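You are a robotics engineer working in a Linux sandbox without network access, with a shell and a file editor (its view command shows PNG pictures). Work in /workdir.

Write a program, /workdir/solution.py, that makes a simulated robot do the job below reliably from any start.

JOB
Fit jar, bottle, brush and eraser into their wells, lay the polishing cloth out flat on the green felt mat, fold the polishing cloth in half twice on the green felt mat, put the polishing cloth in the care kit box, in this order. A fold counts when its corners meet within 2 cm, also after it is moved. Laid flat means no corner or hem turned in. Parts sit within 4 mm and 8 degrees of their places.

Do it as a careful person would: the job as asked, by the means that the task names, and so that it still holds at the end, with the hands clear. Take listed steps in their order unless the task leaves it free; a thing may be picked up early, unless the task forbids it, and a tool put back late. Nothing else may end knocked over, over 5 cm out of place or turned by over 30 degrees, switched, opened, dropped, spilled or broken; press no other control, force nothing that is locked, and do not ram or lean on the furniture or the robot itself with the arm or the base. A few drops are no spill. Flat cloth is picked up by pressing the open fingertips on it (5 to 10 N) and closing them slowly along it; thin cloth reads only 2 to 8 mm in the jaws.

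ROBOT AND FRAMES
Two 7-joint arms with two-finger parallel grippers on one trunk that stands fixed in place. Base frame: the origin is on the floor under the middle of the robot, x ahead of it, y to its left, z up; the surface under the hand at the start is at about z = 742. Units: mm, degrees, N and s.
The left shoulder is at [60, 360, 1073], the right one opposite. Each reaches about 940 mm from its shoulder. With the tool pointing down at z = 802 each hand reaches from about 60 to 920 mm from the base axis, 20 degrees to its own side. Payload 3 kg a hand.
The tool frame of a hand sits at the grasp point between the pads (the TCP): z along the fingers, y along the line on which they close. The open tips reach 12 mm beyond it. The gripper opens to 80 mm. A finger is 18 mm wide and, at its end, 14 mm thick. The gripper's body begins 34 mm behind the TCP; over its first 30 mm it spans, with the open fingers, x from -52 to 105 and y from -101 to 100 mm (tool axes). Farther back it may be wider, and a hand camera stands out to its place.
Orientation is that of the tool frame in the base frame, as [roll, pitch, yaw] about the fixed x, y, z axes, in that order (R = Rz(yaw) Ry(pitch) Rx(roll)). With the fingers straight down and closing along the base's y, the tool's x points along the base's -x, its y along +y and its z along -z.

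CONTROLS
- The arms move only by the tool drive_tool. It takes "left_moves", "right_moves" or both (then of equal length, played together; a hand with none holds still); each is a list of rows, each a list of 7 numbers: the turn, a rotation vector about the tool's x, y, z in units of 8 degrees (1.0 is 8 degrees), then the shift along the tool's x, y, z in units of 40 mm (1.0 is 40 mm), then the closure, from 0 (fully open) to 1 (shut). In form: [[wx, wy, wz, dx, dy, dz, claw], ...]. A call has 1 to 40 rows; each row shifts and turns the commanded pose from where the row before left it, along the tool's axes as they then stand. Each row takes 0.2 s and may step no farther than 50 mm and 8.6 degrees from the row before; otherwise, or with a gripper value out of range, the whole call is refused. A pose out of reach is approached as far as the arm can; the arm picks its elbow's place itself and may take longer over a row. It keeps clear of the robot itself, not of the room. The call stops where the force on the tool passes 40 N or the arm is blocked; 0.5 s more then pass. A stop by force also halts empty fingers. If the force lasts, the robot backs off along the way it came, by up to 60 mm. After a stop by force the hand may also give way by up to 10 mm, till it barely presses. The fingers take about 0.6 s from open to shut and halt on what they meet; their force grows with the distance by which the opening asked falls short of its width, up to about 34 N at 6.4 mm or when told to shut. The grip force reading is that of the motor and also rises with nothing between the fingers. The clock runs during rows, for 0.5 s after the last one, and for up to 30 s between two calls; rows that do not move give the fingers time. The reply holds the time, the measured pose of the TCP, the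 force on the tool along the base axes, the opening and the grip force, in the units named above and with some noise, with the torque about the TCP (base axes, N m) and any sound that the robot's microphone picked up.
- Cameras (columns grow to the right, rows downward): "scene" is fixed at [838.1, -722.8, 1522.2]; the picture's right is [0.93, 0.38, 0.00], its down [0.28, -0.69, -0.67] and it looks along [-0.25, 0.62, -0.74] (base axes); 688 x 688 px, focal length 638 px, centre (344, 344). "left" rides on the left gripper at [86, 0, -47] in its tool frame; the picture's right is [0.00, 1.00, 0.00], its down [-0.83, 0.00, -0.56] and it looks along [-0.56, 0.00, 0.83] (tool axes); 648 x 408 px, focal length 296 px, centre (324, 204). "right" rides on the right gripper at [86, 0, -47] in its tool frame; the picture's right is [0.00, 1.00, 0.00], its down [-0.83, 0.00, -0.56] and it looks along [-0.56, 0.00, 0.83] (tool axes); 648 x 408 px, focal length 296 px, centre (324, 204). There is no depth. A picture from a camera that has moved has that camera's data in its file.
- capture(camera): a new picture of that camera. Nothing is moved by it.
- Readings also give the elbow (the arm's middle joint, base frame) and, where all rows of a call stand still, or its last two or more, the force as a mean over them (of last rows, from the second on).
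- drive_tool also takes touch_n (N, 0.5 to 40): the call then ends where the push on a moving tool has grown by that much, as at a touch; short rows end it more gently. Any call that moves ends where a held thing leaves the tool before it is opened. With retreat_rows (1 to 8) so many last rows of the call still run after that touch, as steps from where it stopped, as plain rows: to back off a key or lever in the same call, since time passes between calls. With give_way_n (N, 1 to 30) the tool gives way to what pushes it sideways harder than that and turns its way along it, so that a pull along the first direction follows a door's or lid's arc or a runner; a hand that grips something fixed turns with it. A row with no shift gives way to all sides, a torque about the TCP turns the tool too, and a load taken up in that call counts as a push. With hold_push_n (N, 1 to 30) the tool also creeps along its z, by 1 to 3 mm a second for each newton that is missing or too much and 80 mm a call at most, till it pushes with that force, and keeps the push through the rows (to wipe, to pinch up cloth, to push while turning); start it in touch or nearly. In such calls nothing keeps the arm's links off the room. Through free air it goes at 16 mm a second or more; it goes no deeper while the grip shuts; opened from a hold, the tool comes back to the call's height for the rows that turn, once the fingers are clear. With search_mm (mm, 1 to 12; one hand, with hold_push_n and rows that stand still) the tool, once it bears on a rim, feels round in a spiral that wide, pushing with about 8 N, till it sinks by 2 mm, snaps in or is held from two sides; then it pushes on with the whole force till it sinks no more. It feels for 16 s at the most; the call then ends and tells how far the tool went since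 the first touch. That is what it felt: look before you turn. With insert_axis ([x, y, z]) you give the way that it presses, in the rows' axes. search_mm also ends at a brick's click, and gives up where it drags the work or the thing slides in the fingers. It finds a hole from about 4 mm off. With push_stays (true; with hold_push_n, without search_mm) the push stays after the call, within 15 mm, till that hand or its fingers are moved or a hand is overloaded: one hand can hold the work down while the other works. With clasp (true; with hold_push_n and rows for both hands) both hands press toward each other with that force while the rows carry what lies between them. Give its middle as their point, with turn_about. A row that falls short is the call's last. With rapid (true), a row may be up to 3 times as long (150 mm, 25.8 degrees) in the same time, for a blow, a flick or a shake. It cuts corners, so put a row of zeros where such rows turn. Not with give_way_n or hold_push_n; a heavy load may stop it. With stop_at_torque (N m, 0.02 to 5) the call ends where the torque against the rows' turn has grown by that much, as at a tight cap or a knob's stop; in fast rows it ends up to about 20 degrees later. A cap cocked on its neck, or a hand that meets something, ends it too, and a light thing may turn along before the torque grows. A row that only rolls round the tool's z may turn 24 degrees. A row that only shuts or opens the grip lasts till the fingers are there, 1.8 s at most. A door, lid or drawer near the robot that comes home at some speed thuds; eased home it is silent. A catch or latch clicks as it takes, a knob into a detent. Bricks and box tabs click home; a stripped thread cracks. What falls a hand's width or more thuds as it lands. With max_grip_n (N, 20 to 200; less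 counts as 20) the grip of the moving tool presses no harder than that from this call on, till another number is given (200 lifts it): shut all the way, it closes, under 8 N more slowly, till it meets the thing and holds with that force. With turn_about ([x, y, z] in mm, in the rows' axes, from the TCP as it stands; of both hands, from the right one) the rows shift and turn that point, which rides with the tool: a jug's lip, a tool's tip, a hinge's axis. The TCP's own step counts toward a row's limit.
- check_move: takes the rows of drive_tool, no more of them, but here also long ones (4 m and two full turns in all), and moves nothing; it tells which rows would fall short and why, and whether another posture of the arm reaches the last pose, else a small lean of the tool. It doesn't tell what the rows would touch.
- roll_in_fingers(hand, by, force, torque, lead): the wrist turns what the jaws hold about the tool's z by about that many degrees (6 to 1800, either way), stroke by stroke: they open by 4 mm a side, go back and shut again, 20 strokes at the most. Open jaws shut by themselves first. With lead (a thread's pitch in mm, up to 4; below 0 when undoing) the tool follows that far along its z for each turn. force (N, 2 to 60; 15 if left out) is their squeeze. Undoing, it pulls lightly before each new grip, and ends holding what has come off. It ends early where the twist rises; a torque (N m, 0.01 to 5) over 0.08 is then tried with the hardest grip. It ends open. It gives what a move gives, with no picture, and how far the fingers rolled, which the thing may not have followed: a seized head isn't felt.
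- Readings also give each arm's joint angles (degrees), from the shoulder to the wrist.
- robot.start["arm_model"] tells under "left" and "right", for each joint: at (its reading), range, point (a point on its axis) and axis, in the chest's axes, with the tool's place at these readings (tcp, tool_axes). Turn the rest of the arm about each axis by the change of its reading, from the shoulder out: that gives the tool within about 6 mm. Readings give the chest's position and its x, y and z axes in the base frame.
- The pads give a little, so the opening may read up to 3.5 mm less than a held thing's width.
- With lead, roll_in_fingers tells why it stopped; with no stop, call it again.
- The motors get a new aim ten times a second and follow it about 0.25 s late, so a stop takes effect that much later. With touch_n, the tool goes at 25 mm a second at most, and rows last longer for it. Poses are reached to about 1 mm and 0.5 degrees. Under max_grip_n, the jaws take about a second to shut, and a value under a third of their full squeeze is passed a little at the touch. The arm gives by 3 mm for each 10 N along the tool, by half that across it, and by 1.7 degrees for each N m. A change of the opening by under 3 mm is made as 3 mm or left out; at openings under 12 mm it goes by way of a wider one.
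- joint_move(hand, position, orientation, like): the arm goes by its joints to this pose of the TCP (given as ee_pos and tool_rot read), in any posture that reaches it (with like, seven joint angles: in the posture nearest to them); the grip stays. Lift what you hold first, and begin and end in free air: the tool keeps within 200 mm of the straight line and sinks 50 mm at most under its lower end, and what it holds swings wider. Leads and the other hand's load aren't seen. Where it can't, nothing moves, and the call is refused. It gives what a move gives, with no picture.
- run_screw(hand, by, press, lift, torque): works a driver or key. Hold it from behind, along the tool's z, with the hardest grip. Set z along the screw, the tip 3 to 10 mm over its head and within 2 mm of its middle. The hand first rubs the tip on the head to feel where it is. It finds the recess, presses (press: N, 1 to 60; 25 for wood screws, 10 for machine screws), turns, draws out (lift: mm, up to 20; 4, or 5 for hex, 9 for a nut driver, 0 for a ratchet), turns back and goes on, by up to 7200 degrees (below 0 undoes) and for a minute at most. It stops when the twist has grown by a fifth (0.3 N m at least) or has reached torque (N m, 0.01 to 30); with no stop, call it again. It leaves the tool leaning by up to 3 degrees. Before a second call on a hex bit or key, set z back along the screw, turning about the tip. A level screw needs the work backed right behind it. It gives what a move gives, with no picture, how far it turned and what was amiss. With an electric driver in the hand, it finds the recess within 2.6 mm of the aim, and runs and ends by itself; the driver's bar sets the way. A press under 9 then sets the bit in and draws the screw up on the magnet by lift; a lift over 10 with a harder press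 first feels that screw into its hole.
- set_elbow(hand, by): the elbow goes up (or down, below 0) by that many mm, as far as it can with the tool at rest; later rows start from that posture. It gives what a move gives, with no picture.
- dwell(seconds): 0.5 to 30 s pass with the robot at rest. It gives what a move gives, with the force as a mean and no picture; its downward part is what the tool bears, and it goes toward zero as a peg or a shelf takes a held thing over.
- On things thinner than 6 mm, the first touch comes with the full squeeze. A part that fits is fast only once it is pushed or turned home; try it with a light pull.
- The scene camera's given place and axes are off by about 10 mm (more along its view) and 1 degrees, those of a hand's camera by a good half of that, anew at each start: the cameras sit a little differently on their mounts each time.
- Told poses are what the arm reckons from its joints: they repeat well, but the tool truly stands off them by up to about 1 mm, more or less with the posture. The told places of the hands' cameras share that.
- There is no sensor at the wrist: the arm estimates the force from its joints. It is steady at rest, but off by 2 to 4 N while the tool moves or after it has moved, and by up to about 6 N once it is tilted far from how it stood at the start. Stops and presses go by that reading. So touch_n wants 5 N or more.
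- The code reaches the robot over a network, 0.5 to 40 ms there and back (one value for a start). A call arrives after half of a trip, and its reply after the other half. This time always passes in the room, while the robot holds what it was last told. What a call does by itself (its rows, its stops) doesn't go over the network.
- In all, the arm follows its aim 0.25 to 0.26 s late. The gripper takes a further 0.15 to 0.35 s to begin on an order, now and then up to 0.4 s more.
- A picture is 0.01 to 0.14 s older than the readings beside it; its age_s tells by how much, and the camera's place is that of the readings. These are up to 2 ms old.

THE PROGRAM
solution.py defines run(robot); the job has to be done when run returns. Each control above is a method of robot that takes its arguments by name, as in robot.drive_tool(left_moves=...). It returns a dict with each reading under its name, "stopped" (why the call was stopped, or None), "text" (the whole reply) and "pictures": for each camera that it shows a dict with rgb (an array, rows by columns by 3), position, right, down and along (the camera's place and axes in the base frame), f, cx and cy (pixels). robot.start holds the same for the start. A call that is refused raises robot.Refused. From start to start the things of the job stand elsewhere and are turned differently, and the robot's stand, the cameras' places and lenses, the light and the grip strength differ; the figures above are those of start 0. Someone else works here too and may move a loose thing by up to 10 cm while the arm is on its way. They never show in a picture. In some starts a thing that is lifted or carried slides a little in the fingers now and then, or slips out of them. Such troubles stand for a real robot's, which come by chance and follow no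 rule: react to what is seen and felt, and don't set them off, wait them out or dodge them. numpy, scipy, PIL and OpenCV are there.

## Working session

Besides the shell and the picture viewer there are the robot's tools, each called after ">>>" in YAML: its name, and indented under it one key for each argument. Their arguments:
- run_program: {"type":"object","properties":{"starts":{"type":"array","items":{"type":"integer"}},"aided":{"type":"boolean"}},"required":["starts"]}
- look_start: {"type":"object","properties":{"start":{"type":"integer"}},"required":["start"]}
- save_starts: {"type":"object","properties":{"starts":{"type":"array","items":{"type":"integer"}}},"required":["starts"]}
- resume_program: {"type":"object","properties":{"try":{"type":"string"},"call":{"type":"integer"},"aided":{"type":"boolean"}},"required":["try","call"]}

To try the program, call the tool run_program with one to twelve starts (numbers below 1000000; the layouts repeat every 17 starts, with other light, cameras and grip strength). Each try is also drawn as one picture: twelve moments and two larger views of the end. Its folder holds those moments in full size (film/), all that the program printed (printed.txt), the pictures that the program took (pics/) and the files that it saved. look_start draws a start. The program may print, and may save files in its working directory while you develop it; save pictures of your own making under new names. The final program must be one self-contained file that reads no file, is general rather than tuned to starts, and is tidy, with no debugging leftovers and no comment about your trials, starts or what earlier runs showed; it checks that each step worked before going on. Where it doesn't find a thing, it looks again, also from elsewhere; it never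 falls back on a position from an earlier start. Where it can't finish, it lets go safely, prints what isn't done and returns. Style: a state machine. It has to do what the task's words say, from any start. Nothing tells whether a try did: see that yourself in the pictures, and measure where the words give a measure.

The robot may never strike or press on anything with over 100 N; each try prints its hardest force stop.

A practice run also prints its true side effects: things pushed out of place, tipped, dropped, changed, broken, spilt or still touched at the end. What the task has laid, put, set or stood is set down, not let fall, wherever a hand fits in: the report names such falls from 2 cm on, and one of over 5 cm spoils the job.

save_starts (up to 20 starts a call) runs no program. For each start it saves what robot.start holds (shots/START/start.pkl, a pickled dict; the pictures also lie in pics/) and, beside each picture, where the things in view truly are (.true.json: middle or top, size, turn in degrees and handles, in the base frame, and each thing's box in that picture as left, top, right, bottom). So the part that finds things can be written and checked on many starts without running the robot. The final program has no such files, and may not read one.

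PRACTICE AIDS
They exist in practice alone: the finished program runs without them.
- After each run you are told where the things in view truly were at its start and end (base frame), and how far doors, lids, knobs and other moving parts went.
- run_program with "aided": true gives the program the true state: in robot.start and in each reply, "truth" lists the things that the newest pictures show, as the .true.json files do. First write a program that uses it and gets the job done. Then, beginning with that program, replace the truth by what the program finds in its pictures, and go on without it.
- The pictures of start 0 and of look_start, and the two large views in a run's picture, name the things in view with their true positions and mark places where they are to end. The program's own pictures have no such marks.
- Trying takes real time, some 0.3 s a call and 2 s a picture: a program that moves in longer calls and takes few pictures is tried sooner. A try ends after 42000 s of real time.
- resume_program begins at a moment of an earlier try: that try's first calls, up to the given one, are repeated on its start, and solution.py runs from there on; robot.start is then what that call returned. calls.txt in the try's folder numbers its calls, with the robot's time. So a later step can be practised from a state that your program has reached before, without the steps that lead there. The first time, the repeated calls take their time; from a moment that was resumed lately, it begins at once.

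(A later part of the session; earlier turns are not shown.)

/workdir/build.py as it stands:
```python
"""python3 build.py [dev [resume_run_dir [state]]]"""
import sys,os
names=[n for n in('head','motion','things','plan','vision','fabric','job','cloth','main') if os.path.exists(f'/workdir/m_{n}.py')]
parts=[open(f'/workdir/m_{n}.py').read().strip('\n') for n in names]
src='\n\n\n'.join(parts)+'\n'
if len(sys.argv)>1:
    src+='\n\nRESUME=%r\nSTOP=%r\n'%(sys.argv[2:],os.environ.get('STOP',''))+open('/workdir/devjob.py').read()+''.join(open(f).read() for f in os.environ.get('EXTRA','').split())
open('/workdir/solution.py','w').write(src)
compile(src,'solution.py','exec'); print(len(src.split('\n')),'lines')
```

```bash
cd /workdir; cat m_cloth.py
```

```text
# ---------------------------------------------------------------------------
# The cloth
# ---------------------------------------------------------------------------

HALF = CLOTH_SIDE / 2
SLIDE_N = 6
PINCH_N = 8
CLOTH_GRIP_N = 20
PINCH_GAP = 57
SCOOP_GAP = 45
SCOOP_DEPTH = 36
GATHERED_GAP = 22
MM_PER_N = 0.55
AHEAD, LEFT, BACK, RIGHT = 0.0, 90.0, 180.0, -90.0
SIDE = {"left": 1, "right": -1}
PRESSING_HAND = np.vstack([HAND_BODY, finger_points(FULL_OPENING)])
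CLOTH_STEPS = ("lay the cloth flat", "fold it once", "fold it a second time", "put it in the box")
DRAW_Z = 808.0
DRAW_PATH = ((-115, 180), (-110, 103), (-70, 31), (-10, -17), (55, -47))
TRAIL = 115.0

# The ways of both hands through a fold: how far toward the robot, how high, and how far the fingers lean back.
LIFTING = ((0, 800, 0), (0, 830, 0), (-50, 900, 0))
LAYING = ((-20, 880, 0), (40, 830, 0), (100, 785, 0), (130, 763, 0))
TURNING_OVER = ((15, 795, 0), (60, 830, 12), (115, 845, 28), (170, 835, 42), (205, 820, 50), (228, 811, 50))


def touching(pose):
    """The pose at the height where the fingertips just meet flat cloth."""
    return at_height(pose, MAT_Z + TIP_LENGTH + 2.5 + pose[4] / 10)


def facing_hands(points, yaw, pitch=0.0, lean=0.0):
    """Poses of both hands over a left and a right point, with the fingers closing along yaw."""
    return {hand: vec(*point, MAT_Z + 45, yaw - 90 * SIDE[hand], pitch, SIDE[hand] * lean) for hand, point in zip(HANDS, points)}


def drawn_apart(poses):
    return {hand: at_height(pose, TRAVEL_Z) - vec(*50 * heading(pose[3]), 0, 0, 0, 0) for hand, pose in poses.items()}


class ClothWork(PartStates):
    """Looking at the cloth, sliding it and pinching it."""

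    cloth = None

    @property
    def home(self):
        """Where the cloth's middle should be for folding."""
        return vec(self.mat.origin[0] - MAT_SIZE[0] / 2 + HALF + 17, max(0.0, self.box_side + 195))

    @property
    def strip_home(self):
        """Where the once folded cloth's middle should be, with its far end within reach of both hands."""
        x, y = self.home
        while reach_margin("right", vec(x + HALF - 12, y - 50, MAT_Z + 16, 90, 20, 3)) < -2:
            x -= 2
        return vec(x, y)

    @property
    def tray(self):
        return self.box @ Frame.upright(*TRAY_CENTRE, 0, 0)

    @property
    def box_side(self):
        return self.box.origin[1] + BOX_SIZE[1] / 2

    def see_cloth(self, level=MAT_Z + 2):
        """Looks from above, from one place after another, till the cloth's whole rim has been seen."""
        target = self.cloth.centre if self.cloth else self.mat((0, 270, 0))[:2]
        views = []
        for turn, elsewhere in ((0, (0, 0)), (40, (0, 300)), (-40, (-60, -300)), (0, (-250, 0)), (70, (0, 0))):
            views.append(self.unscreened(self.look_at(target - (40, 0), 1030, turn)))
            cloth = Silhouette(views, self.mat.origin, level)
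            if cloth.whole:
                self.cloth = cloth
                return cloth
            target = (cloth.centre + cloth.cut.mean(axis=0)) / 2 if cloth.found else self.mat((*elsewhere, 0))[:2]
        raise GiveUp("the cloth was not found")

    def cloth_stayed(self, hand, slack):
        return self.cloth.stayed(self.unscreened(self.look(hand)), slack)

    def bear_down(self, poses, force):
        """Presses open fingertips on the cloth, by as much as the arms give under that force. Returns the aims."""
        self.arms.move({hand: [raised(touching(pose), 3)] for hand, pose in poses.items()}, step=15, rest=0)
        pressed = {hand: raised(touching(pose), -MM_PER_N * force) for hand, pose in poses.items()}
        self.arms.move({hand: [pose] for hand, pose in pressed.items()}, step=3)
        return pressed

    def plan_slide(self, start, end):
        """The hand and poses that get farthest along a slide; start and end are x, y and the hand's yaw."""
        fence = Obstacle(self.mat @ Frame.upright(0, MAT_SIZE[1] / 2 + 115, 0, 0), (500, 100), 0, TRAVEL_Z)
        obstacles, choices = self.obstacles() + [fence], []
        for hand, flip, pitch in product(HANDS, (-180, 0, 180), (0, 10, 18)):
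            poses = [touching(vec(x, y, 0, yaw + flip, pitch, 0)) for x, y, yaw in np.linspace(start, end, 21)]
            margins = [min(reach_margin(hand, pose), 3 * clearance(Frame.of_tool(pose)(PRESSING_HAND), obstacles) - 15)
                       for pose in poses]
            count = next((k for k, margin in enumerate(margins) if margin < 0), len(poses))
            if count > 1:
                twist = abs(poses[count // 2][3] - bearing(poses[count // 2][:2] - SHOULDERS[hand][:2]))
                merit = count - pitch / 20 + min(40, *margins[:count]) / 40 - twist / 400
                choices.append((merit, hand, poses[0], poses[count - 1]))
        return max(choices, key=lambda choice: choice[0])[1:] if choices else None

    def slide_cloth(self, start, end):
        """Slides the cloth under the open fingertips, if it still lies where it did. Returns how far that turned it."""
        plan, arms = self.plan_slide(start, end), self.arms
        if plan is None:
            return 0.0
        hand, first, last = plan
        self.bring(hand, at_height(first, TRAVEL_Z))
        if not self.cloth_stayed(hand, 20):
            return 0.0
        arms.go(hand, raised(first, 45), rest=0)
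        height = self.bear_down({hand: first}, SLIDE_N)[hand][2]
        arms.go(hand, at_height(last, height), step=25, turn=5, rest=0)
        arms.go(hand, raised(arms.aim[hand], 50), step=30, rest=0)
        self.cloth.centre = self.cloth.centre + (last - first)[:2] * 0.8
        return last[3] - first[3]

    def work_fingers(self, poses, goal, drift=(0, 0)):
        """Takes the fingers of pressed hands slowly to an opening; the hands drift by so much for each mm of it."""
        arms, first = self.arms, max(map(self.arms.opening, poses))

        def paths(gaps):
            return {hand: [pose + (first - gap) * vec(*drift, 0, 0, 0, 0) for gap in gaps] for hand, pose in poses.items()}

        for _ in range(8):
            now = max(map(arms.opening, poses), key=lambda opening: abs(opening - goal))
            if abs(now - goal) < 3:
                break
            gaps = np.linspace(now, goal, 1 + round(abs(now - goal) / 5))[1:]
            if arms.play(paths(gaps), dict.fromkeys(poses, gaps), max_grip_n=200):
                arms.move(paths([max(map(arms.opening, poses))]), gaps={hand: arms.opening(hand) for hand in poses})

    def pinch(self, poses):
        """Gathers a ridge under the pressed fingertips, then takes the pressure off and shuts them on it."""
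        self.work_fingers(self.bear_down(poses, PINCH_N), GATHERED_GAP)
        for _ in range(3):
            if not self.arms.move({hand: [raised(touching(pose), 2)] for hand, pose in poses.items()}, step=4):
                break
        self.shut_on_cloth(poses)

    def unpinch(self, poses):
        """Lets a pinched ridge go and spreads it flat again."""
        self.arms.set_gap(dict.fromkeys(poses, GATHERED_GAP))
        self.work_fingers(self.bear_down(poses, PINCH_N), PINCH_GAP)

    def scoop(self, poses, inward):
        """One finger of each hand holds the cloth down while the other sweeps its hem up. Returns the poses then."""
        self.work_fingers(self.bear_down(poses, PINCH_N), 16, inward / 2)
        shut = {hand: touching(pose) + vec(*inward * (SCOOP_GAP - 12) / 2, 0, 0, 0, 0) for hand, pose in poses.items()}
        self.arms.move({hand: [pose] for hand, pose in shut.items()}, step=4)
        self.shut_on_cloth(poses)
        return shut

    def shut_on_cloth(self, hands, force=CLOTH_GRIP_N):
        for _ in range(4):
            stopped = self.arms.set_gap(dict.fromkeys(hands, 0), max_grip_n=force)
            if not stopped and all(self.arms.opening(hand) < 10 for hand in hands):
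                break

    def holding_cloth(self, hands):
        """Whether each of the hands has two layers or more between its fingers."""
        return all(1.6 < self.arms.opening(hand) < 10 for hand in hands)

    def bring_both(self, poses, gap):
        """Brings both hands to their poses over the cloth, if it still lies where it did. Returns whether it does."""
        self.arms.travel(drawn_apart(poses), dict.fromkeys(HANDS, gap))
        stayed = all(self.cloth_stayed(hand, 13) for hand in HANDS)
        if stayed:
            self.arms.move({hand: [pose] for hand, pose in poses.items()}, step=30)
        return stayed

    def carry_cloth(self, poses, inward, rows, **options):
        self.arms.move({hand: [vec(*pose[:2] + inward * way, z, *pose[3:5], SIDE[hand] * lean) for way, z, lean in rows]
                        for hand, pose in poses.items()}, **options)

    def release_cloth(self, poses, away):
        """Opens both hands a little, draws them off the cloth and takes them back over poses."""
        self.arms.set_gap(dict.fromkeys(HANDS, 24))
        self.arms.move({hand: [self.arms.aim[hand] + vec(*away, 35, 0, 0, 0)] for hand in HANDS}, step=15, rest=0)
        self.arms.move({hand: [pose] for hand, pose in drawn_apart(poses).items()}, rest=0)


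class ClothStates(ClothWork):
    """The states that smooth the cloth, fold it and put it away. Each returns the next state."""

    strokes = 0
    steps_done = 0
    packet_turn = 0.0

    def study_cloth(self):
        cloth = self.see_cloth()
        self.steps_done = int(cloth.flat)
        if not cloth.spread:
            return self.smooth_cloth
        if not cloth.flat:
            return self.free_corner
        if np.all(np.abs(cloth.centre - self.home) < (15, 30)) and abs(cloth.yaw) < 8:
            return self.fold_once
        return self.centre_cloth

    def smooth_cloth(self):
        """Draws the cloth along the mat by its leading edge; what trails behind unrolls on the felt."""
        cloth = self.cloth
        ends = {RIGHT: self.box_side + 75, LEFT: self.mat.origin[1] + 365}
        way = RIGHT if cloth.centre[1] > sum(ends.values()) / 2 else LEFT
        bunched = cloth.share < 0.5
        aside = -40 if bunched and way == RIGHT else (0, 0, 70, 70, -70, -70)[self.strokes % 6]
        point, facing = cloth.edge(way + cloth.yaw, aside)
        point = point - heading(facing) * 18
        self.slide_cloth(vec(*point, facing), vec(point[0] + self.home[0] - cloth.centre[0], ends[way], way))
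        self.strokes += 1
        return self.study_cloth

    def free_corner(self):
        """Lifts the cloth beside a corner that is turned in, so that it falls free, and lays it down trailing."""
        _, corner, outward = self.cloth.worst_corner()
        spot = corner - 43 * heading(outward - 45) - 35 * heading(outward + 45)
        plan = self.plan_slide(vec(*spot, outward + 45), vec(*spot + 30 * heading(outward), outward + 45))
        if plan is None:
            return self.smooth_cloth
        hand, first, last = plan
        self.bring(hand, at_height(first, TRAVEL_Z), PINCH_GAP)
        if self.cloth_stayed(hand, 8):
            self.arms.go(hand, raised(first, 45), rest=0)
            self.pinch({hand: first})
            self.arms.go(hand, raised(first, 30), raised(last, 75), step=15, rest=2)
            self.look(hand)
            self.arms.go(hand, raised(last, 50), raised(first, 15), raised(first, 2), step=10, rest=0)
            self.unpinch({hand: first})
            self.arms.go(hand, raised(first, 50), step=30, rest=0)
        return self.study_cloth

    def centre_cloth(self):
        """Draws the flat cloth to where it is folded, by the edge that leads on the way there."""
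        cloth = self.cloth
        way = 90 * round(bearing(self.home - cloth.centre) / 90)
        reach = 70 if way == AHEAD else HALF - 25
        self.slide_cloth(vec(*cloth.centre + heading(way + cloth.yaw) * reach, way + cloth.yaw),
                         vec(*self.home + heading(way) * reach, way))
        return self.study_cloth

    def fold_once(self):
        """Pinches the middle line, lifts it till the halves hang together, and lays them down toward the robot."""
        near_left, near_right, far_right, far_left = self.cloth.corners(self.cloth.yaw)
        left, right = (near_left + far_left) / 2, (near_right + far_right) / 2
        across = unit(right - left)
        poses, inward = facing_hands((left + 35 * across, right - 35 * across), bearing(across) + 90), heading(bearing(across) - 90)
        if not self.bring_both(poses, PINCH_GAP):
            return self.study_cloth
        self.pinch(poses)
        if not self.holding_cloth(HANDS):
            self.unpinch(poses)
            return self.study_cloth
        self.carry_cloth(poses, inward, LIFTING, step=22, rest=2)
        self.carry_cloth(poses, inward, LAYING, step=15, rest=0)
        self.release_cloth(poses, 0 * inward)
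        self.cloth.centre = self.cloth.centre + 70 * inward
        return self.place_strip

    def place_strip(self):
        """Turns the once folded cloth a quarter, so that its open side faces left."""
        cloth = self.see_cloth()
        if not cloth.folded(1):
            return self.study_cloth
        self.steps_done = 2
        yaw = cloth.yaw + 90 * (cloth.extent(AHEAD) > cloth.extent(LEFT))
        ahead, aside = cloth.centre - self.strip_home
        if -20 < ahead < 6 and abs(aside) < 10 and abs(yaw - 90) < 5:
            return self.fold_twice
        self.slide_cloth(vec(*cloth.centre, yaw), vec(*self.strip_home, 90))
        return self.place_strip

    def fold_twice(self):
        """Takes up both layers of the far end, turns it over and lets it sink onto the near end."""
        cloth = self.cloth
        near_left, _, _, far_left = cloth.corners(cloth.yaw)
        inward, far, near = unit(near_left - far_left), cloth.edge(cloth.yaw)[0], cloth.edge(cloth.yaw + BACK)[0]
        start = far_left + inward * ((far - far_left) @ inward + SCOOP_DEPTH - SCOOP_GAP / 2)
        yaw = bearing(-inward)
        poses = facing_hands([start + inset * heading(yaw + RIGHT) for inset in (20, 124)], yaw, 20, -3)
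        if not self.bring_both(poses, SCOOP_GAP):
            return self.place_strip
        shut = self.scoop(poses, inward)
        rows = np.array(TURNING_OVER) * (((near - far) @ inward - 72) / TURNING_OVER[-1][0], 1, 1)
        self.carry_cloth(shut, inward, rows[:1], step=18)
        if not self.holding_cloth(HANDS):
            self.carry_cloth(shut, inward, [(-15, 775, 0)], step=15)
            self.release_cloth(poses, -20 * inward)
            return self.place_strip
        self.carry_cloth(shut, inward, rows[1:], step=18)
        self.release_cloth(poses, 40 * inward)
        self.cloth.centre, self.packet_turn = cloth.centre + 70 * inward, 90.0
        return self.place_packet

    def place_packet(self):
        """Slides the twice folded cloth to where the way into the box begins, with its closed corner near right."""
        cloth, start = self.see_cloth(MAT_Z + 6), self.tray((-5, 320, 0))[:2]
        if cloth.folded(1):
            return self.place_strip
        if not cloth.folded(2):
            raise GiveUp("the second fold is not neat")
        self.steps_done = 3
        self.packet_turn += wrap(cloth.yaw - self.packet_turn, 90)
        if np.all(np.abs(cloth.centre - start) < (12, 30)) and abs(self.packet_turn) < 10:
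            return self.take_packet
        self.packet_turn += self.slide_cloth(vec(*cloth.centre, self.packet_turn), vec(*start, 0))
        return self.place_packet

    def take_packet(self):
        """Shuts the fingers across the corner where the two creases meet."""
        arms = self.arms
        _, tip, _, far = self.cloth.corners(self.cloth.yaw)
        pose = touching(vec(*tip + 18 * unit(far - tip), 0, bearing(far - tip), 0, 0))
        self.bring("right", at_height(pose, TRAVEL_Z))
        if not self.cloth_stayed("right", 10):
            return self.place_packet
        arms.go("right", raised(pose, 35), rest=0)
        self.work_fingers(self.bear_down({"right": pose}, 7), GATHERED_GAP)
        arms.go("right", raised(pose, -0.5), step=4)
        self.shut_on_cloth(["right"], 200)
        if self.holding_cloth(["right"]):
            return self.stow_packet
        arms.go("right", raised(pose, 50), gap=FULL_OPENING)
        return self.place_packet

    def stow_packet(self):
        """Draws the folded cloth over the box's wall. Its layers stay in line as long as it trails and never hangs."""
        arms = self.arms
        start = arms.aim["right"]
        tail, poses = start[:2] + TRAIL * heading(start[3]), [at_height(start, 785)]
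        stops = [start[:2], *self.tray(np.insert(DRAW_PATH, 2, 0, axis=1))[:, :2]]
        for point in np.vstack([np.linspace(first, last, 2 + int(np.linalg.norm(last - first) / 14))[1:] for first, last in zip(stops, stops[1:])]):
            tail = point + TRAIL * unit(tail - point)
            pose = vec(*point, DRAW_Z, bearing(tail - point), -15, 0)
            poses.append(raised(pose, max(0.0, 10 - hand_clearance(pose, 0, self.obstacles()))))
        arms.go("right", *poses, step=16, rest=2)
        arms.set_gap({"right": 24})
        clear = arms.aim["right"] + vec(*-25 * heading(poses[-1][3]), 35, 0, 0, 0)
        arms.go("right", clear, raised(clear, 40), step=15)
        return self.check_packet

    def check_packet(self):
        view = self.look_at(self.tray((-20, 0, 0)), 1000)
        self.check_box(view)
        cloth = Silhouette([self.unscreened(view)], self.mat.origin, TRAY_FLOOR + 6)
        inside = np.abs(self.tray.inverse()(np.insert(cloth.rim, 2, 0, axis=1))[:, :2]) < np.array(TRAY_SIZE) / 2 + 15
        if not (cloth.folded(2) and inside.all()):
            raise GiveUp("the cloth does not lie neatly in the box")
        self.steps_done = 4
        return self.check_parts

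    def check_parts(self):
        """Sees, from as many sides as it takes, that every part still sits in its well."""
        doubtful = PARTS
        for turn in (0, 70, 140, -60):
            view = self.look_at(self.box((100, 0, 0)), 905, turn)
            self.check_box(view)
            doubtful = [part for part in doubtful if not self.sits_in_well(part, [view])]
            if not doubtful:
                break
        self.seated = [part for part in PARTS if part not in doubtful]
        return None
```

```bash
cd /workdir; cat m_head.py m_motion.py m_things.py m_fabric.py m_main.py
```

```text
import math
from collections import Counter
from contextlib import suppress
from copy import copy
from dataclasses import dataclass
from functools import cache, cached_property
from itertools import product

import cv2
import numpy as np
from scipy import ndimage
from scipy.optimize import least_squares
from scipy.spatial.transform import Rotation

# ---------------------------------------------------------------------------
# Poses and motion
#
# A pose is [x, y, z, yaw, pitch, roll]. All zero angles: fingers down, closing
# along the base's y, camera on the robot's side. Pitch swings the fingertips
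# away from the camera, roll swings them to the left.
# ---------------------------------------------------------------------------

HANDS = ("left", "right")
FINGERS_DOWN = np.diag([-1.0, 1.0, -1.0])
FULL_OPENING = 80.0
TIP_LENGTH = 12.0
TRAVEL_Z = 890.0
UP = np.array([0.0, 0.0, 1.0])


def vec(*values):
    return np.array(values, float)


PARK = {"left": vec(430, 420, 1000, 0, 0, 0), "right": vec(430, -440, 1000, 0, 0, 0)}


def unit(v):
    return v / (np.linalg.norm(v, axis=-1, keepdims=True) + 1e-9)


def heading(degrees):
    return vec(math.cos(math.radians(degrees)), math.sin(math.radians(degrees)))


def bearing(v):
    return math.degrees(math.atan2(v[1], v[0]))


def wrap(degrees, period=360.0):
    return (degrees + period / 2) % period - period / 2


def turned(yaw, pitch=0.0, roll=0.0):
    return Rotation.from_euler("ZYX", [yaw, -pitch, roll], degrees=True).as_matrix()


def tool_axes(pose):
    return turned(*pose[3:]) @ FINGERS_DOWN


def pose_from(position, axes, near_yaw):
    yaw, pitch, roll = Rotation.from_matrix(axes @ FINGERS_DOWN).as_euler("ZYX", degrees=True)
    return vec(*position, near_yaw + wrap(yaw - near_yaw), -pitch, roll)


def raised(pose, by):
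    return pose + vec(0, 0, by, 0, 0, 0)


def at_height(pose, z):
    return raised(pose, z - pose[2])


class Arms:
    """Drives both arms through base-frame poses and keeps their last readings."""

    def __init__(self, robot):
        self.robot = robot
        self.reading = robot.start
        self.aim = {hand: np.zeros(6) for hand in HANDS}
        self.aim = {hand: self.pose(hand) for hand in HANDS}
        self.gap = {hand: self.opening(hand) for hand in HANDS}

    def pose(self, hand):
        axes = Rotation.from_euler("xyz", self.reading[hand + "_tool_rot"], degrees=True).as_matrix()
        return pose_from(self.reading[hand + "_ee_pos"], axes, self.aim[hand][3])

    def opening(self, hand):
        return self.reading[hand + "_opening"]

    def force(self, hand):
        return np.array(self.reading[hand + "_force"], float)

    def rows(self, start, poses, gaps):
        rows = []
        for pose, gap in zip(poses, gaps):
            axes = tool_axes(start)
            turn = Rotation.from_matrix(axes.T @ tool_axes(pose)).as_rotvec(degrees=True) / 8
            shift = axes.T @ (pose[:3] - start[:3]) / 40
            rows.append([*turn.tolist(), *shift.tolist(), float(np.clip(1 - gap / FULL_OPENING, 0, 1))])
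            start = pose
        return rows

    def play(self, paths, gaps=None, **options):
        """Runs one pose a row for each hand in paths. Returns why it stopped, or None."""
        count = len(next(iter(paths.values())))
        gaps = {hand: np.broadcast_to((gaps or {}).get(hand, self.gap[hand]), count) for hand in paths}
        for first in range(0, count, 40):
            part = slice(first, first + 40)
            moves = {hand + "_moves": self.rows(self.aim[hand], paths[hand][part], gaps[hand][part])
                     for hand in paths}
            self.reading = self.robot.drive_tool(**moves, **options)
            stopped = self.reading["stopped"] or ("out of reach" in self.reading["text"] and "out of reach")
            for hand in paths:
                self.aim[hand] = np.array(paths[hand][part][-1], float)
                self.gap[hand] = float(gaps[hand][part][-1])
                if stopped or "hold_push_n" in options:
                    self.aim[hand] = self.pose(hand)
                    self.aim[hand][2] -= 0.3 * max(0.0, self.force(hand)[2])
            if stopped:
                return stopped
        return None

    def move(self, routes, step=45.0, turn=8.0, rest=1, gaps=None, **options):
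        """Moves hands along straight legs, in step with each other; routes holds each hand's waypoints."""
        routes = {hand: np.vstack([self.aim[hand], route]) for hand, route in routes.items()}
        paths = {hand: [] for hand in routes}
        for leg in range(len(next(iter(routes.values()))) - 1):
            changes = [route[leg + 1] - route[leg] for route in routes.values()]
            count = max(max(np.linalg.norm(c[:3]) / step, np.linalg.norm(c[3:]) / turn) for c in changes)
            count = math.ceil(count - 1e-6)
            for hand, route in routes.items():
                paths[hand] += list(np.linspace(route[leg], route[leg + 1], count + 1)[1:])
        for hand, path in paths.items():
            path += [routes[hand][-1]] * (rest if path else max(rest, 1))
        return self.play(paths, gaps, **options)

    def go(self, hand, *waypoints, gap=None, **options):
        return self.move({hand: waypoints}, gaps=None if gap is None else {hand: gap}, **options)

    def travel(self, targets, gaps=None, height=TRAVEL_Z):
        """Brings empty hands to their targets: up, across and down."""
        self.move({hand: [at_height(self.aim[hand], max(self.aim[hand][2], height))] for hand in targets}, step=35)
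        for hand in targets:
            self.aim[hand] = self.pose(hand)
        above = {hand: [at_height(pose, max(pose[2], height))] for hand, pose in targets.items()}
        if self.move(above, gaps=gaps) and self.move(above, gaps=gaps):
            for hand, (pose,) in above.items():
                if np.linalg.norm(self.pose(hand) - pose) > 25:
                    self.unwind(hand)
            self.move(above, gaps=gaps)
        if any(pose[2] < height for pose in targets.values()):
            self.move({hand: [pose] for hand, pose in targets.items()}, step=35)

    def unwind(self, hand):
        """Takes an arm that has run into its joints' ends back to the posture it began in."""
        self.go(hand, at_height(self.aim[hand], PARK[hand][2]))
        self.reading = self.robot.joint_move(hand=hand, position=PARK[hand][:3].tolist(), orientation=[180, 0, 180],
                                             like=self.robot.start[hand + "_joint angles"])
        self.aim[hand] = PARK[hand].copy()

    def set_gap(self, gaps, rows=1, **options):
        """Opens or shuts fingers evenly over so many rows, with the tools at rest."""
        ramps = {hand: np.linspace(min(self.opening(hand), FULL_OPENING), gap, rows + 1)[1:]
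                 for hand, gap in gaps.items()}
        return self.play({hand: [self.aim[hand]] * rows for hand in gaps}, ramps, **options)

    def home_in(self, hand, pose, point=(0, 0, 0), tolerance=0.4, tries=5):
        """Corrects the aim until a point (tool frame) of the measured pose is over its place at pose."""
        wanted = pose[:3] + tool_axes(pose) @ point
        for _ in range(tries):
            now = self.pose(hand)
            miss = vec(*(wanted - now[:3] - tool_axes(now) @ point), *(pose[3:] - now[3:]))
            if np.linalg.norm(miss[:2]) < tolerance and abs(miss[3]) < 0.4:
                break
            self.go(hand, self.aim[hand] + miss * vec(0.8, 0.8, 0.5, 0.8, 0.3, 0.3), rest=1)
        return np.linalg.norm(miss[:2])


SHOULDERS = {"left": vec(60, 360, 1073), "right": vec(60, -360, 1073)}
WRIST_REACH = 706.0
YAW_RANGE = {"left": (-195.0, 105.0), "right": (-105.0, 195.0)}


def reach_margin(hand, pose):
    """How far (mm) the wrist is from full stretch; negative too where the last joint runs out."""
    along = tool_axes(pose)[:, 2]
    outward = pose[:3] - 207 * along - SHOULDERS[hand]
    wrist = outward - 88 * unit(outward - along * (outward @ along))
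    low, high = YAW_RANGE[hand]
    twist = pose[3] - bearing(outward)
    return min(WRIST_REACH - np.linalg.norm(wrist), 2 * (twist - low), 2 * (high - twist))


# ---------------------------------------------------------------------------
# The things of the job
# ---------------------------------------------------------------------------

MAT_Z = 742.0
MAT_SIZE = (420.0, 900.0)
BOX_SIZE = (286.0, 206.0)
BOX_INSIDE = (282.0, 200.4)
BOX_TOP = 768.0
INSERT_TOP = 764.0
WELL_FLOOR = 750.0
TRAY_FLOOR = 746.0
TRAY_CENTRE = (-39.0, 0.0)
TRAY_SIZE = (200.0, 198.0)
WELL_PLAY = 1.2
UPRIGHT = 5.0


class Frame:
    """Place and orientation of a rigid thing."""

    def __init__(self, origin, axes):
        self.origin, self.axes = np.array(origin, float), axes

    @staticmethod
    def upright(x, y, z, yaw):
        return Frame((x, y, z), turned(yaw))

    @staticmethod
    def of_tool(pose):
        return Frame(pose[:3], tool_axes(pose))

    def __call__(self, points):
        return np.asarray(points, float) @ self.axes.T + self.origin

    def __matmul__(self, other):
        return Frame(self(other.origin), self.axes @ other.axes)

    def inverse(self):
        return Frame(-self.origin @ self.axes, self.axes.T)

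    def nudged(self, change):
        """Shifted along (mm) and turned about (degrees) its own axes."""
        return self @ Frame(change[:3], Rotation.from_rotvec(change[3:6], degrees=True).as_matrix())

    def as_pose(self, near_yaw):
        return pose_from(self.origin, self.axes, near_yaw)

    @property
    def yaw(self):
        return bearing(self.axes[:, 0])

    @property
    def tilt(self):
        return math.degrees(math.acos(np.clip(self.axes[2, 2], -1, 1)))


@dataclass(frozen=True)
class Part:
    """A part's own frame has its origin in the middle of its foot, x along its length."""
    name: str
    size: tuple
    round: bool
    well: tuple
    grip_height: float
    grip_turn: float
    grip_shifts: tuple
    pitches: tuple

    @property
    def middle(self):
        return vec(0, 0, self.size[2] / 2)

    def span(self, grip):
        """The part's width between the fingers; grip is the tool's frame in the part's."""
        return np.abs(grip.axes[:, 1]) @ self.size

    def seat(self, box):
        return box @ Frame.upright(*self.well, WELL_FLOOR - MAT_Z, 90)


JAR = Part("jar", (50, 50, 43), True, (102, 66), 35, 0, (0,), (0, 10, 20))
BOTTLE = Part("bottle", (34, 34, 92), True, (102, 8), 62, 0, (0,), (0, 10, 20))
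BRUSH = Part("brush", (72, 28, 36), False, (118, -58), 33, 0, (-12, -18), (0, 10, 20))
ERASER = Part("eraser", (50, 18, 32), False, (80, -58), 35, 90, (0,), (28, -30))
PARTS = (JAR, BOTTLE, BRUSH, ERASER)
# ---------------------------------------------------------------------------
# The looks of the cloth
# ---------------------------------------------------------------------------

CLOTH_SIDE = 302.0


def redness(view):
    red, green, blue = cv2.split(view.colours)
    return np.minimum(red - green, 3 * (green - blue)) / (red + green + 0.05)


class Silhouette:
    """The cloth from above: the largest patch of ground that is orange in every view that shows it."""

    def __init__(self, views, centre, level=MAT_Z + 2):
        origin = np.round(centre[:2]) - (400, 560)
        ground = lattice(origin[0] + np.arange(800), origin[1] + np.arange(1120), (level,)).reshape(1120, 800, 3)
        seen, bare = np.zeros((2, *ground.shape[:2]), bool)
        for view in views:
            pixels = view.project(ground).astype(np.float32)
            shown = view.lookup(view.clear, pixels)
            seen |= shown
            bare |= shown & (cv2.remap(redness(view), pixels, None, cv2.INTER_LINEAR) < 0.07)
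        mask = cv2.morphologyEx((seen & ~bare).astype(np.uint8), cv2.MORPH_OPEN, np.ones((3, 3)))
        contours = cv2.findContours(mask, cv2.RETR_EXTERNAL, cv2.CHAIN_APPROX_NONE)[0]
        contour = max(contours, key=cv2.contourArea, default=np.zeros((1, 1, 2), np.int32))
        inside = cv2.fillPoly(np.zeros_like(mask), [contour], 1)
        self.rim = contour[:, 0] + origin
        self.points = ground[inside > 0][:, :2]
        self.centre = self.points.mean(axis=0)
        self.share = len(self.points) / CLOTH_SIDE ** 2
        hidden = ndimage.binary_dilation(~seen, iterations=3)[contour[:, 0, 1], contour[:, 0, 0]]
        self.cut = self.rim[hidden]

    @property
    def found(self):
        return self.share > 0.08

    @property
    def whole(self):
        return self.found and len(self.cut) < 15

    @property
    def yaw(self):
        """The turn of the smallest rectangle round it, between -45 and 45 degrees."""
        return wrap(cv2.minAreaRect(self.rim.astype(np.float32))[2], 90)

    def extent(self, direction):
        return np.ptp(self.rim @ heading(direction))

    def edge(self, direction, aside=0.0, length=110.0):
        """The middle and the outward bearing of a stretch of the rim that faces in direction."""
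        out, left = heading(direction), heading(direction + 90)
        local = (self.rim - self.centre) @ np.c_[left, out] - (aside, 0)
        stations = np.arange(-length / 2, length / 2 + 1, 5)
        depths = [local[np.abs(local[:, 0] - station) < 2, 1].max(initial=-np.inf) for station in stations]
        met = np.isfinite(depths)
        slope, depth = np.polyfit(stations[met], np.array(depths)[met], 1)
        return self.centre + left * aside + out * depth, direction - math.degrees(math.atan(slope))

    def corners(self, yaw):
        """Its outermost points: near left, near right, far right and far left."""
        return np.array([self.rim[np.argmax(self.rim @ heading(yaw + turn))] for turn in (135, 225, 315, 45)])

    def worst_corner(self):
        """Of the points where its edges would meet, the one farthest off the rim: how far, the point, its bearing."""
        found = []
        for direction in self.yaw + np.arange(0, 360, 90):
            (first, facing), (second, turned_facing) = self.edge(direction, 80, 60), self.edge(direction + 90, -80, 60)
            normals = np.array([heading(facing), heading(turned_facing)])
            point = np.linalg.lstsq(normals, np.sum(normals * (first, second), axis=1), rcond=None)[0]
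            found.append((np.linalg.norm(self.rim - point, axis=1).min(), point, direction + 45))
        return max(found, key=lambda corner: corner[0])

    @property
    def spread(self):
        return self.share > 0.985

    @property
    def flat(self):
        return self.spread and self.worst_corner()[0] < 7

    def folded(self, times):
        """Whether it has the outline of a cloth folded in half so many times."""
        short, long = sorted(self.extent(self.yaw + turn) for turn in (0, 90))
        if times == 1:
            return 0.47 < self.share < 0.59 and short < 172 and 285 < long < 328
        return 0.22 < self.share < 0.34 and long < 190

    def stayed(self, view, slack):
        """Whether a later picture still shows cloth all over it, but for slack along the rim."""
        points = self.points[::23]
        points = points[[cv2.pointPolygonTest(self.rim.astype(np.float32), point.tolist(), True) > slack for point in points]]
        pixels = view.project(np.insert(points, 2, MAT_Z + 2, axis=1))
        shown = view.lookup(view.clear, pixels)
        return np.sum(view.lookup(redness(view), pixels)[shown] < 0.07) < 8 + 0.01 * shown.sum()
class Job(ClothStates):
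    """Runs the states one after another, each a limited number of times."""

    VISITS = 14

    def run(self, state):
        visits = Counter()
        try:
            while state:
                visits[state.__name__, self.part] += 1
                if visits[state.__name__, self.part] > self.VISITS and state != self.choose_part:
                    raise GiveUp(f"{state.__name__} does not succeed")
                state = state()
        except Exception as reason:
            print(f"Stopped: {reason}.")
        undone = [f"fit the {part.name}" for part in PARTS if part not in self.seated] + [*CLOTH_STEPS[self.steps_done:]]
        print("Not done: " + ", ".join(undone) + "." if undone else "Done.")
        with suppress(self.robot.Refused):
            self.withdraw()

    def withdraw(self):
        """Sets down whatever a hand still holds, and takes both hands clear."""
        arms = self.arms
        for hand in HANDS:
            if arms.gap[hand] == 0 and arms.opening(hand) > 1:
                arms.go(hand, at_height(arms.aim[hand], MAT_Z + 20), step=5, touch_n=6)
                arms.set_gap({hand: min(FULL_OPENING, arms.opening(hand) + 20)})
        arms.travel(PARK, dict.fromkeys(HANDS, FULL_OPENING))


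def run(robot):
    job = Job(robot)
    job.run(job.survey)
```

```bash
cd /workdir; EXTRA="x4.py x8.py" python3 build.py dev; tail -5 solution.py; cat fs.py; cat x4.py devjob.py
```

```text
1918 lines
    cloth=Silhouette([self.unscreened(view)],self.mat.origin,TRAY_FLOOR+4)
    if not STOW: squeeze(self,cloth,cloth.yaw+135,TRAY_FLOOR,(40,30,20),'R')
    self.look_at(self.tray((-20,0,0)),1000)
    self.steps_done=4
ClothStates.check_packet=check_packet
# python3 fs.py RUN: corners relative to c0 at each stage of fold 2 and after
import sys,glob,re,numpy as np
skip=sys.argv[2].split(',') if len(sys.argv)>2 else []
for d in sorted(glob.glob('/workdir/runs/'+sys.argv[1]+'*'),key=lambda d:int(d.split('start')[-1])):
    print(d.split('start')[-1],*[l[l.find('VARIANT')+11:] for l in open(d+'/printed.txt').read().split('\n') if 'VARIANT' in l]); st=''; on=False; cur=None; last=None
    def out(tag,extra=''):
        C=cur; M=max(np.linalg.norm(a-b) for a in C for b in C)
        if tag not in skip: print('   %-7s c0 %d,%d |'%(tag,*C[0][:2]),' '.join('%d,%d,%d'%(*(p-C[0])[:2],p[2]-742) for p in C[1:]),'M%d'%M if M<200 else '',extra)
    for l in open(d+'/trace.txt'):
        if l.startswith('=='):
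            if on and st in('take_packet','check_packet'): out(st[:5])
            st=l.split()[1]
            if st=='fold_twice': on=True; out('strip')
        m=re.match(r'\s+truth polishing cloth (\[\[.*\]\])(.*)',l)
        if m: cur=np.array(eval(m[1]))
        if on and l.startswith('   @ '): out(l.split()[1],l[l.find(' o '):].strip().split('] ')[0] if 'lift' in l else '')
        if on and l.startswith('#') and re.search('out of reach|passed its|blocked',l): print('      !',st,l[l.rfind('(row'):][:70] if 'reach' in l else l[20:130])

def show(self,tag,*hands):
    old=SPY.tag; SPY.tag=tag; SPY.known.pop('polishing cloth',None)
    for h in hands: self.look(h) if h in HANDS else self.robot.capture(camera=h)
    t=SPY.known.get('polishing cloth'); SPY.tag=old; hs=[h for h in hands if h in HANDS] or ['right']
    SPY.say('   @',tag,t and t[0],t and t[-1],'o',[self.arms.opening(h) for h in hs],self.arms.pose(hs[0])[:3].round().astype(int).tolist())
Job.show=show
import pickle,time,glob,os,traceback,io
np.set_printoptions(precision=1,suppress=True,linewidth=200)
class Spy:
    def __init__(s,robot):
        s.r=robot; s.start=robot.start; s.Refused=robot.Refused; s.log=[]; s.n=0; s.truth=robot.start.get('truth'); s.last=robot.start; s.tag=''
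        s.f=open('trace.txt','w'); s.pic=open('log.pks','wb'); s.k=0; s.known={}
    def say(s,*a): print(*a,file=s.f,flush=True)
    def __getattr__(s,name):
        def f(**k):
            t=time.time(); r=getattr(s.r,name)(**k); s.n+=1
            if 'clock' in r:
                s.last=r
                hs=[h for h in HANDS if h+'_moves' in k or k.get('hand')==h]
                line='#%d t=%.1f real %.0f n=%d %s %s'%(s.n,r['clock'],time.time()-t,len(k.get('left_moves') or k.get('right_moves') or []),{a:b for a,b in k.items() if 'moves' not in a} or '',r['stopped'] or '')
                for h in hs: line+=' | %s %s %s F%s o%.1f g%.0f'%(h[0],r[h+'_ee_pos'],r[h+'_tool_rot'],r[h+'_force'],r[h+'_opening'],r[h+'_grip_force'])
                extra=[l for l in r['text'].split('\n') if not l.startswith(('left','right','clock','chest','stopped')) or ' hand' in l[:12]]
                s.say(line,*extra)
            if name=='capture':
                d={**s.last,**r}; c=k['camera']; p=dict(d['pictures'][c]); p['rgb']=cv2.imencode('.png',p['rgb'],[cv2.IMWRITE_PNG_COMPRESSION,1])[1]; d['pictures']={c:p}
                pickle.dump((s.tag,c,d),s.pic); s.pic.flush(); s.say('#%d pic %d %s %s'%(s.n,s.k,c,s.tag)); s.k+=1
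                for t in r.get('truth',[]):
                    n=t['name']; v=np.array(t.get('own_corners') or t.get('centre') or t.get('top')).round().astype(int).tolist()
                    v=(v,t.get('turn'),t.get('lies_open'),t.get('top_z'))
                    if s.known.get(n)!=v:
                        s.known[n]=v; s.say('     truth',n,*[x for x in v if x is not None])
            return r
        return f
class Pick(pickle.Pickler):
    def persistent_id(s,o):
        if isinstance(o,Spy): return 'spy'
        if isinstance(o,Part): return 'part:'+o.name
        if isinstance(o,type) and o.__name__ in globals() and globals()[o.__name__] is o: return 'class:'+o.__name__
def unpick(f,spy):
    u=pickle.Unpickler(f)
    u.persistent_load=lambda i: spy if i=='spy' else next(p for p in PARTS if p.name==i[5:]) if i[:5]=='part:' else globals()[i[6:]]
    return u.load()
QUIET=('choose_part','let_go','carry_part','study_cloth','take_part','survey','insert_part','place_strip','place_packet')
def note(*a): SPY.say('   >',*a)
def spread(C): return [round(float(np.linalg.norm(np.subtract(C[i],C[j])))) for i,j in((0,1),(1,2),(2,3),(3,0),(0,2),(1,3))]
_see=ClothStates.see_cloth
def see_noted(self,*a,**k):
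    c=_see(self,*a,**k); K=c.corners(c.yaw); t=SPY.known.get('polishing cloth')
    note('cloth share %.3f yaw %.1f'%(c.share,c.yaw),c.centre.round(),K.astype(int).tolist(),spread(K),'TRUE',t and (spread(t[0]),t[2:]))
    return c
ClothStates.see_cloth=see_noted
def run(robot):
    global SPY
    SPY=spy=Spy(robot); job=Job(spy); name='survey'
    if RESUME:
        best=None
        for f in glob.glob('/workdir/runs/%s*/snap_*.pkl'%RESUME[0]):
            if abs(float(f.split('snap_')[1].split('_')[0])-robot.start['clock'])<0.6 and (best is None or f>best): 
                d=unpick(open(f,'rb'),spy)
                if np.allclose(d[1]['arms'].reading['right_ee_pos']+d[1]['arms'].reading['left_ee_pos'],robot.start['right_ee_pos']+robot.start['left_ee_pos'],atol=1): best=f; name,state=d
        job.__dict__.update(state); name=RESUME[1] if len(RESUME)>1 else name
    k=[0]
    def wrapped(n,fn):
        def w():
            spy.tag=n; k[0]+=1
            with open('snap_%.1f_%03d_%s.pkl'%(job.arms.reading['clock'],k[0],n),'wb') as f: Pick(f).dump((n,{a:b for a,b in job.__dict__.items() if type(b).__name__!="function"}))
            spy.say('== %s %s (after call %d)'%(n,job.part.name if job.part else '',spy.n)); n in QUIET or print(n,end=' ')
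            if n in STOP.split(','): return None
            t=time.process_time(); nxt=fn(); spy.say('   cpu %.1f'%(time.process_time()-t)); return nxt
        w.__name__=n; return w
    import inspect,re
    src=open('/workdir/solution.py').read()
    for n in set(re.findall(r'self\.(\w+)(?= if | else |$|,|\))',src,re.M))|{name}:
        fn=getattr(type(job),n,None)
        if inspect.isfunction(fn) and len(inspect.signature(fn).parameters)==1 and 'def %s(self)'%n in src: setattr(job,n,wrapped(n,getattr(job,n)))
    job.survey_=getattr(job,name)
    try: job.run(job.survey_)
    except Exception: traceback.print_exc(); spy.say(traceback.format_exc())
```

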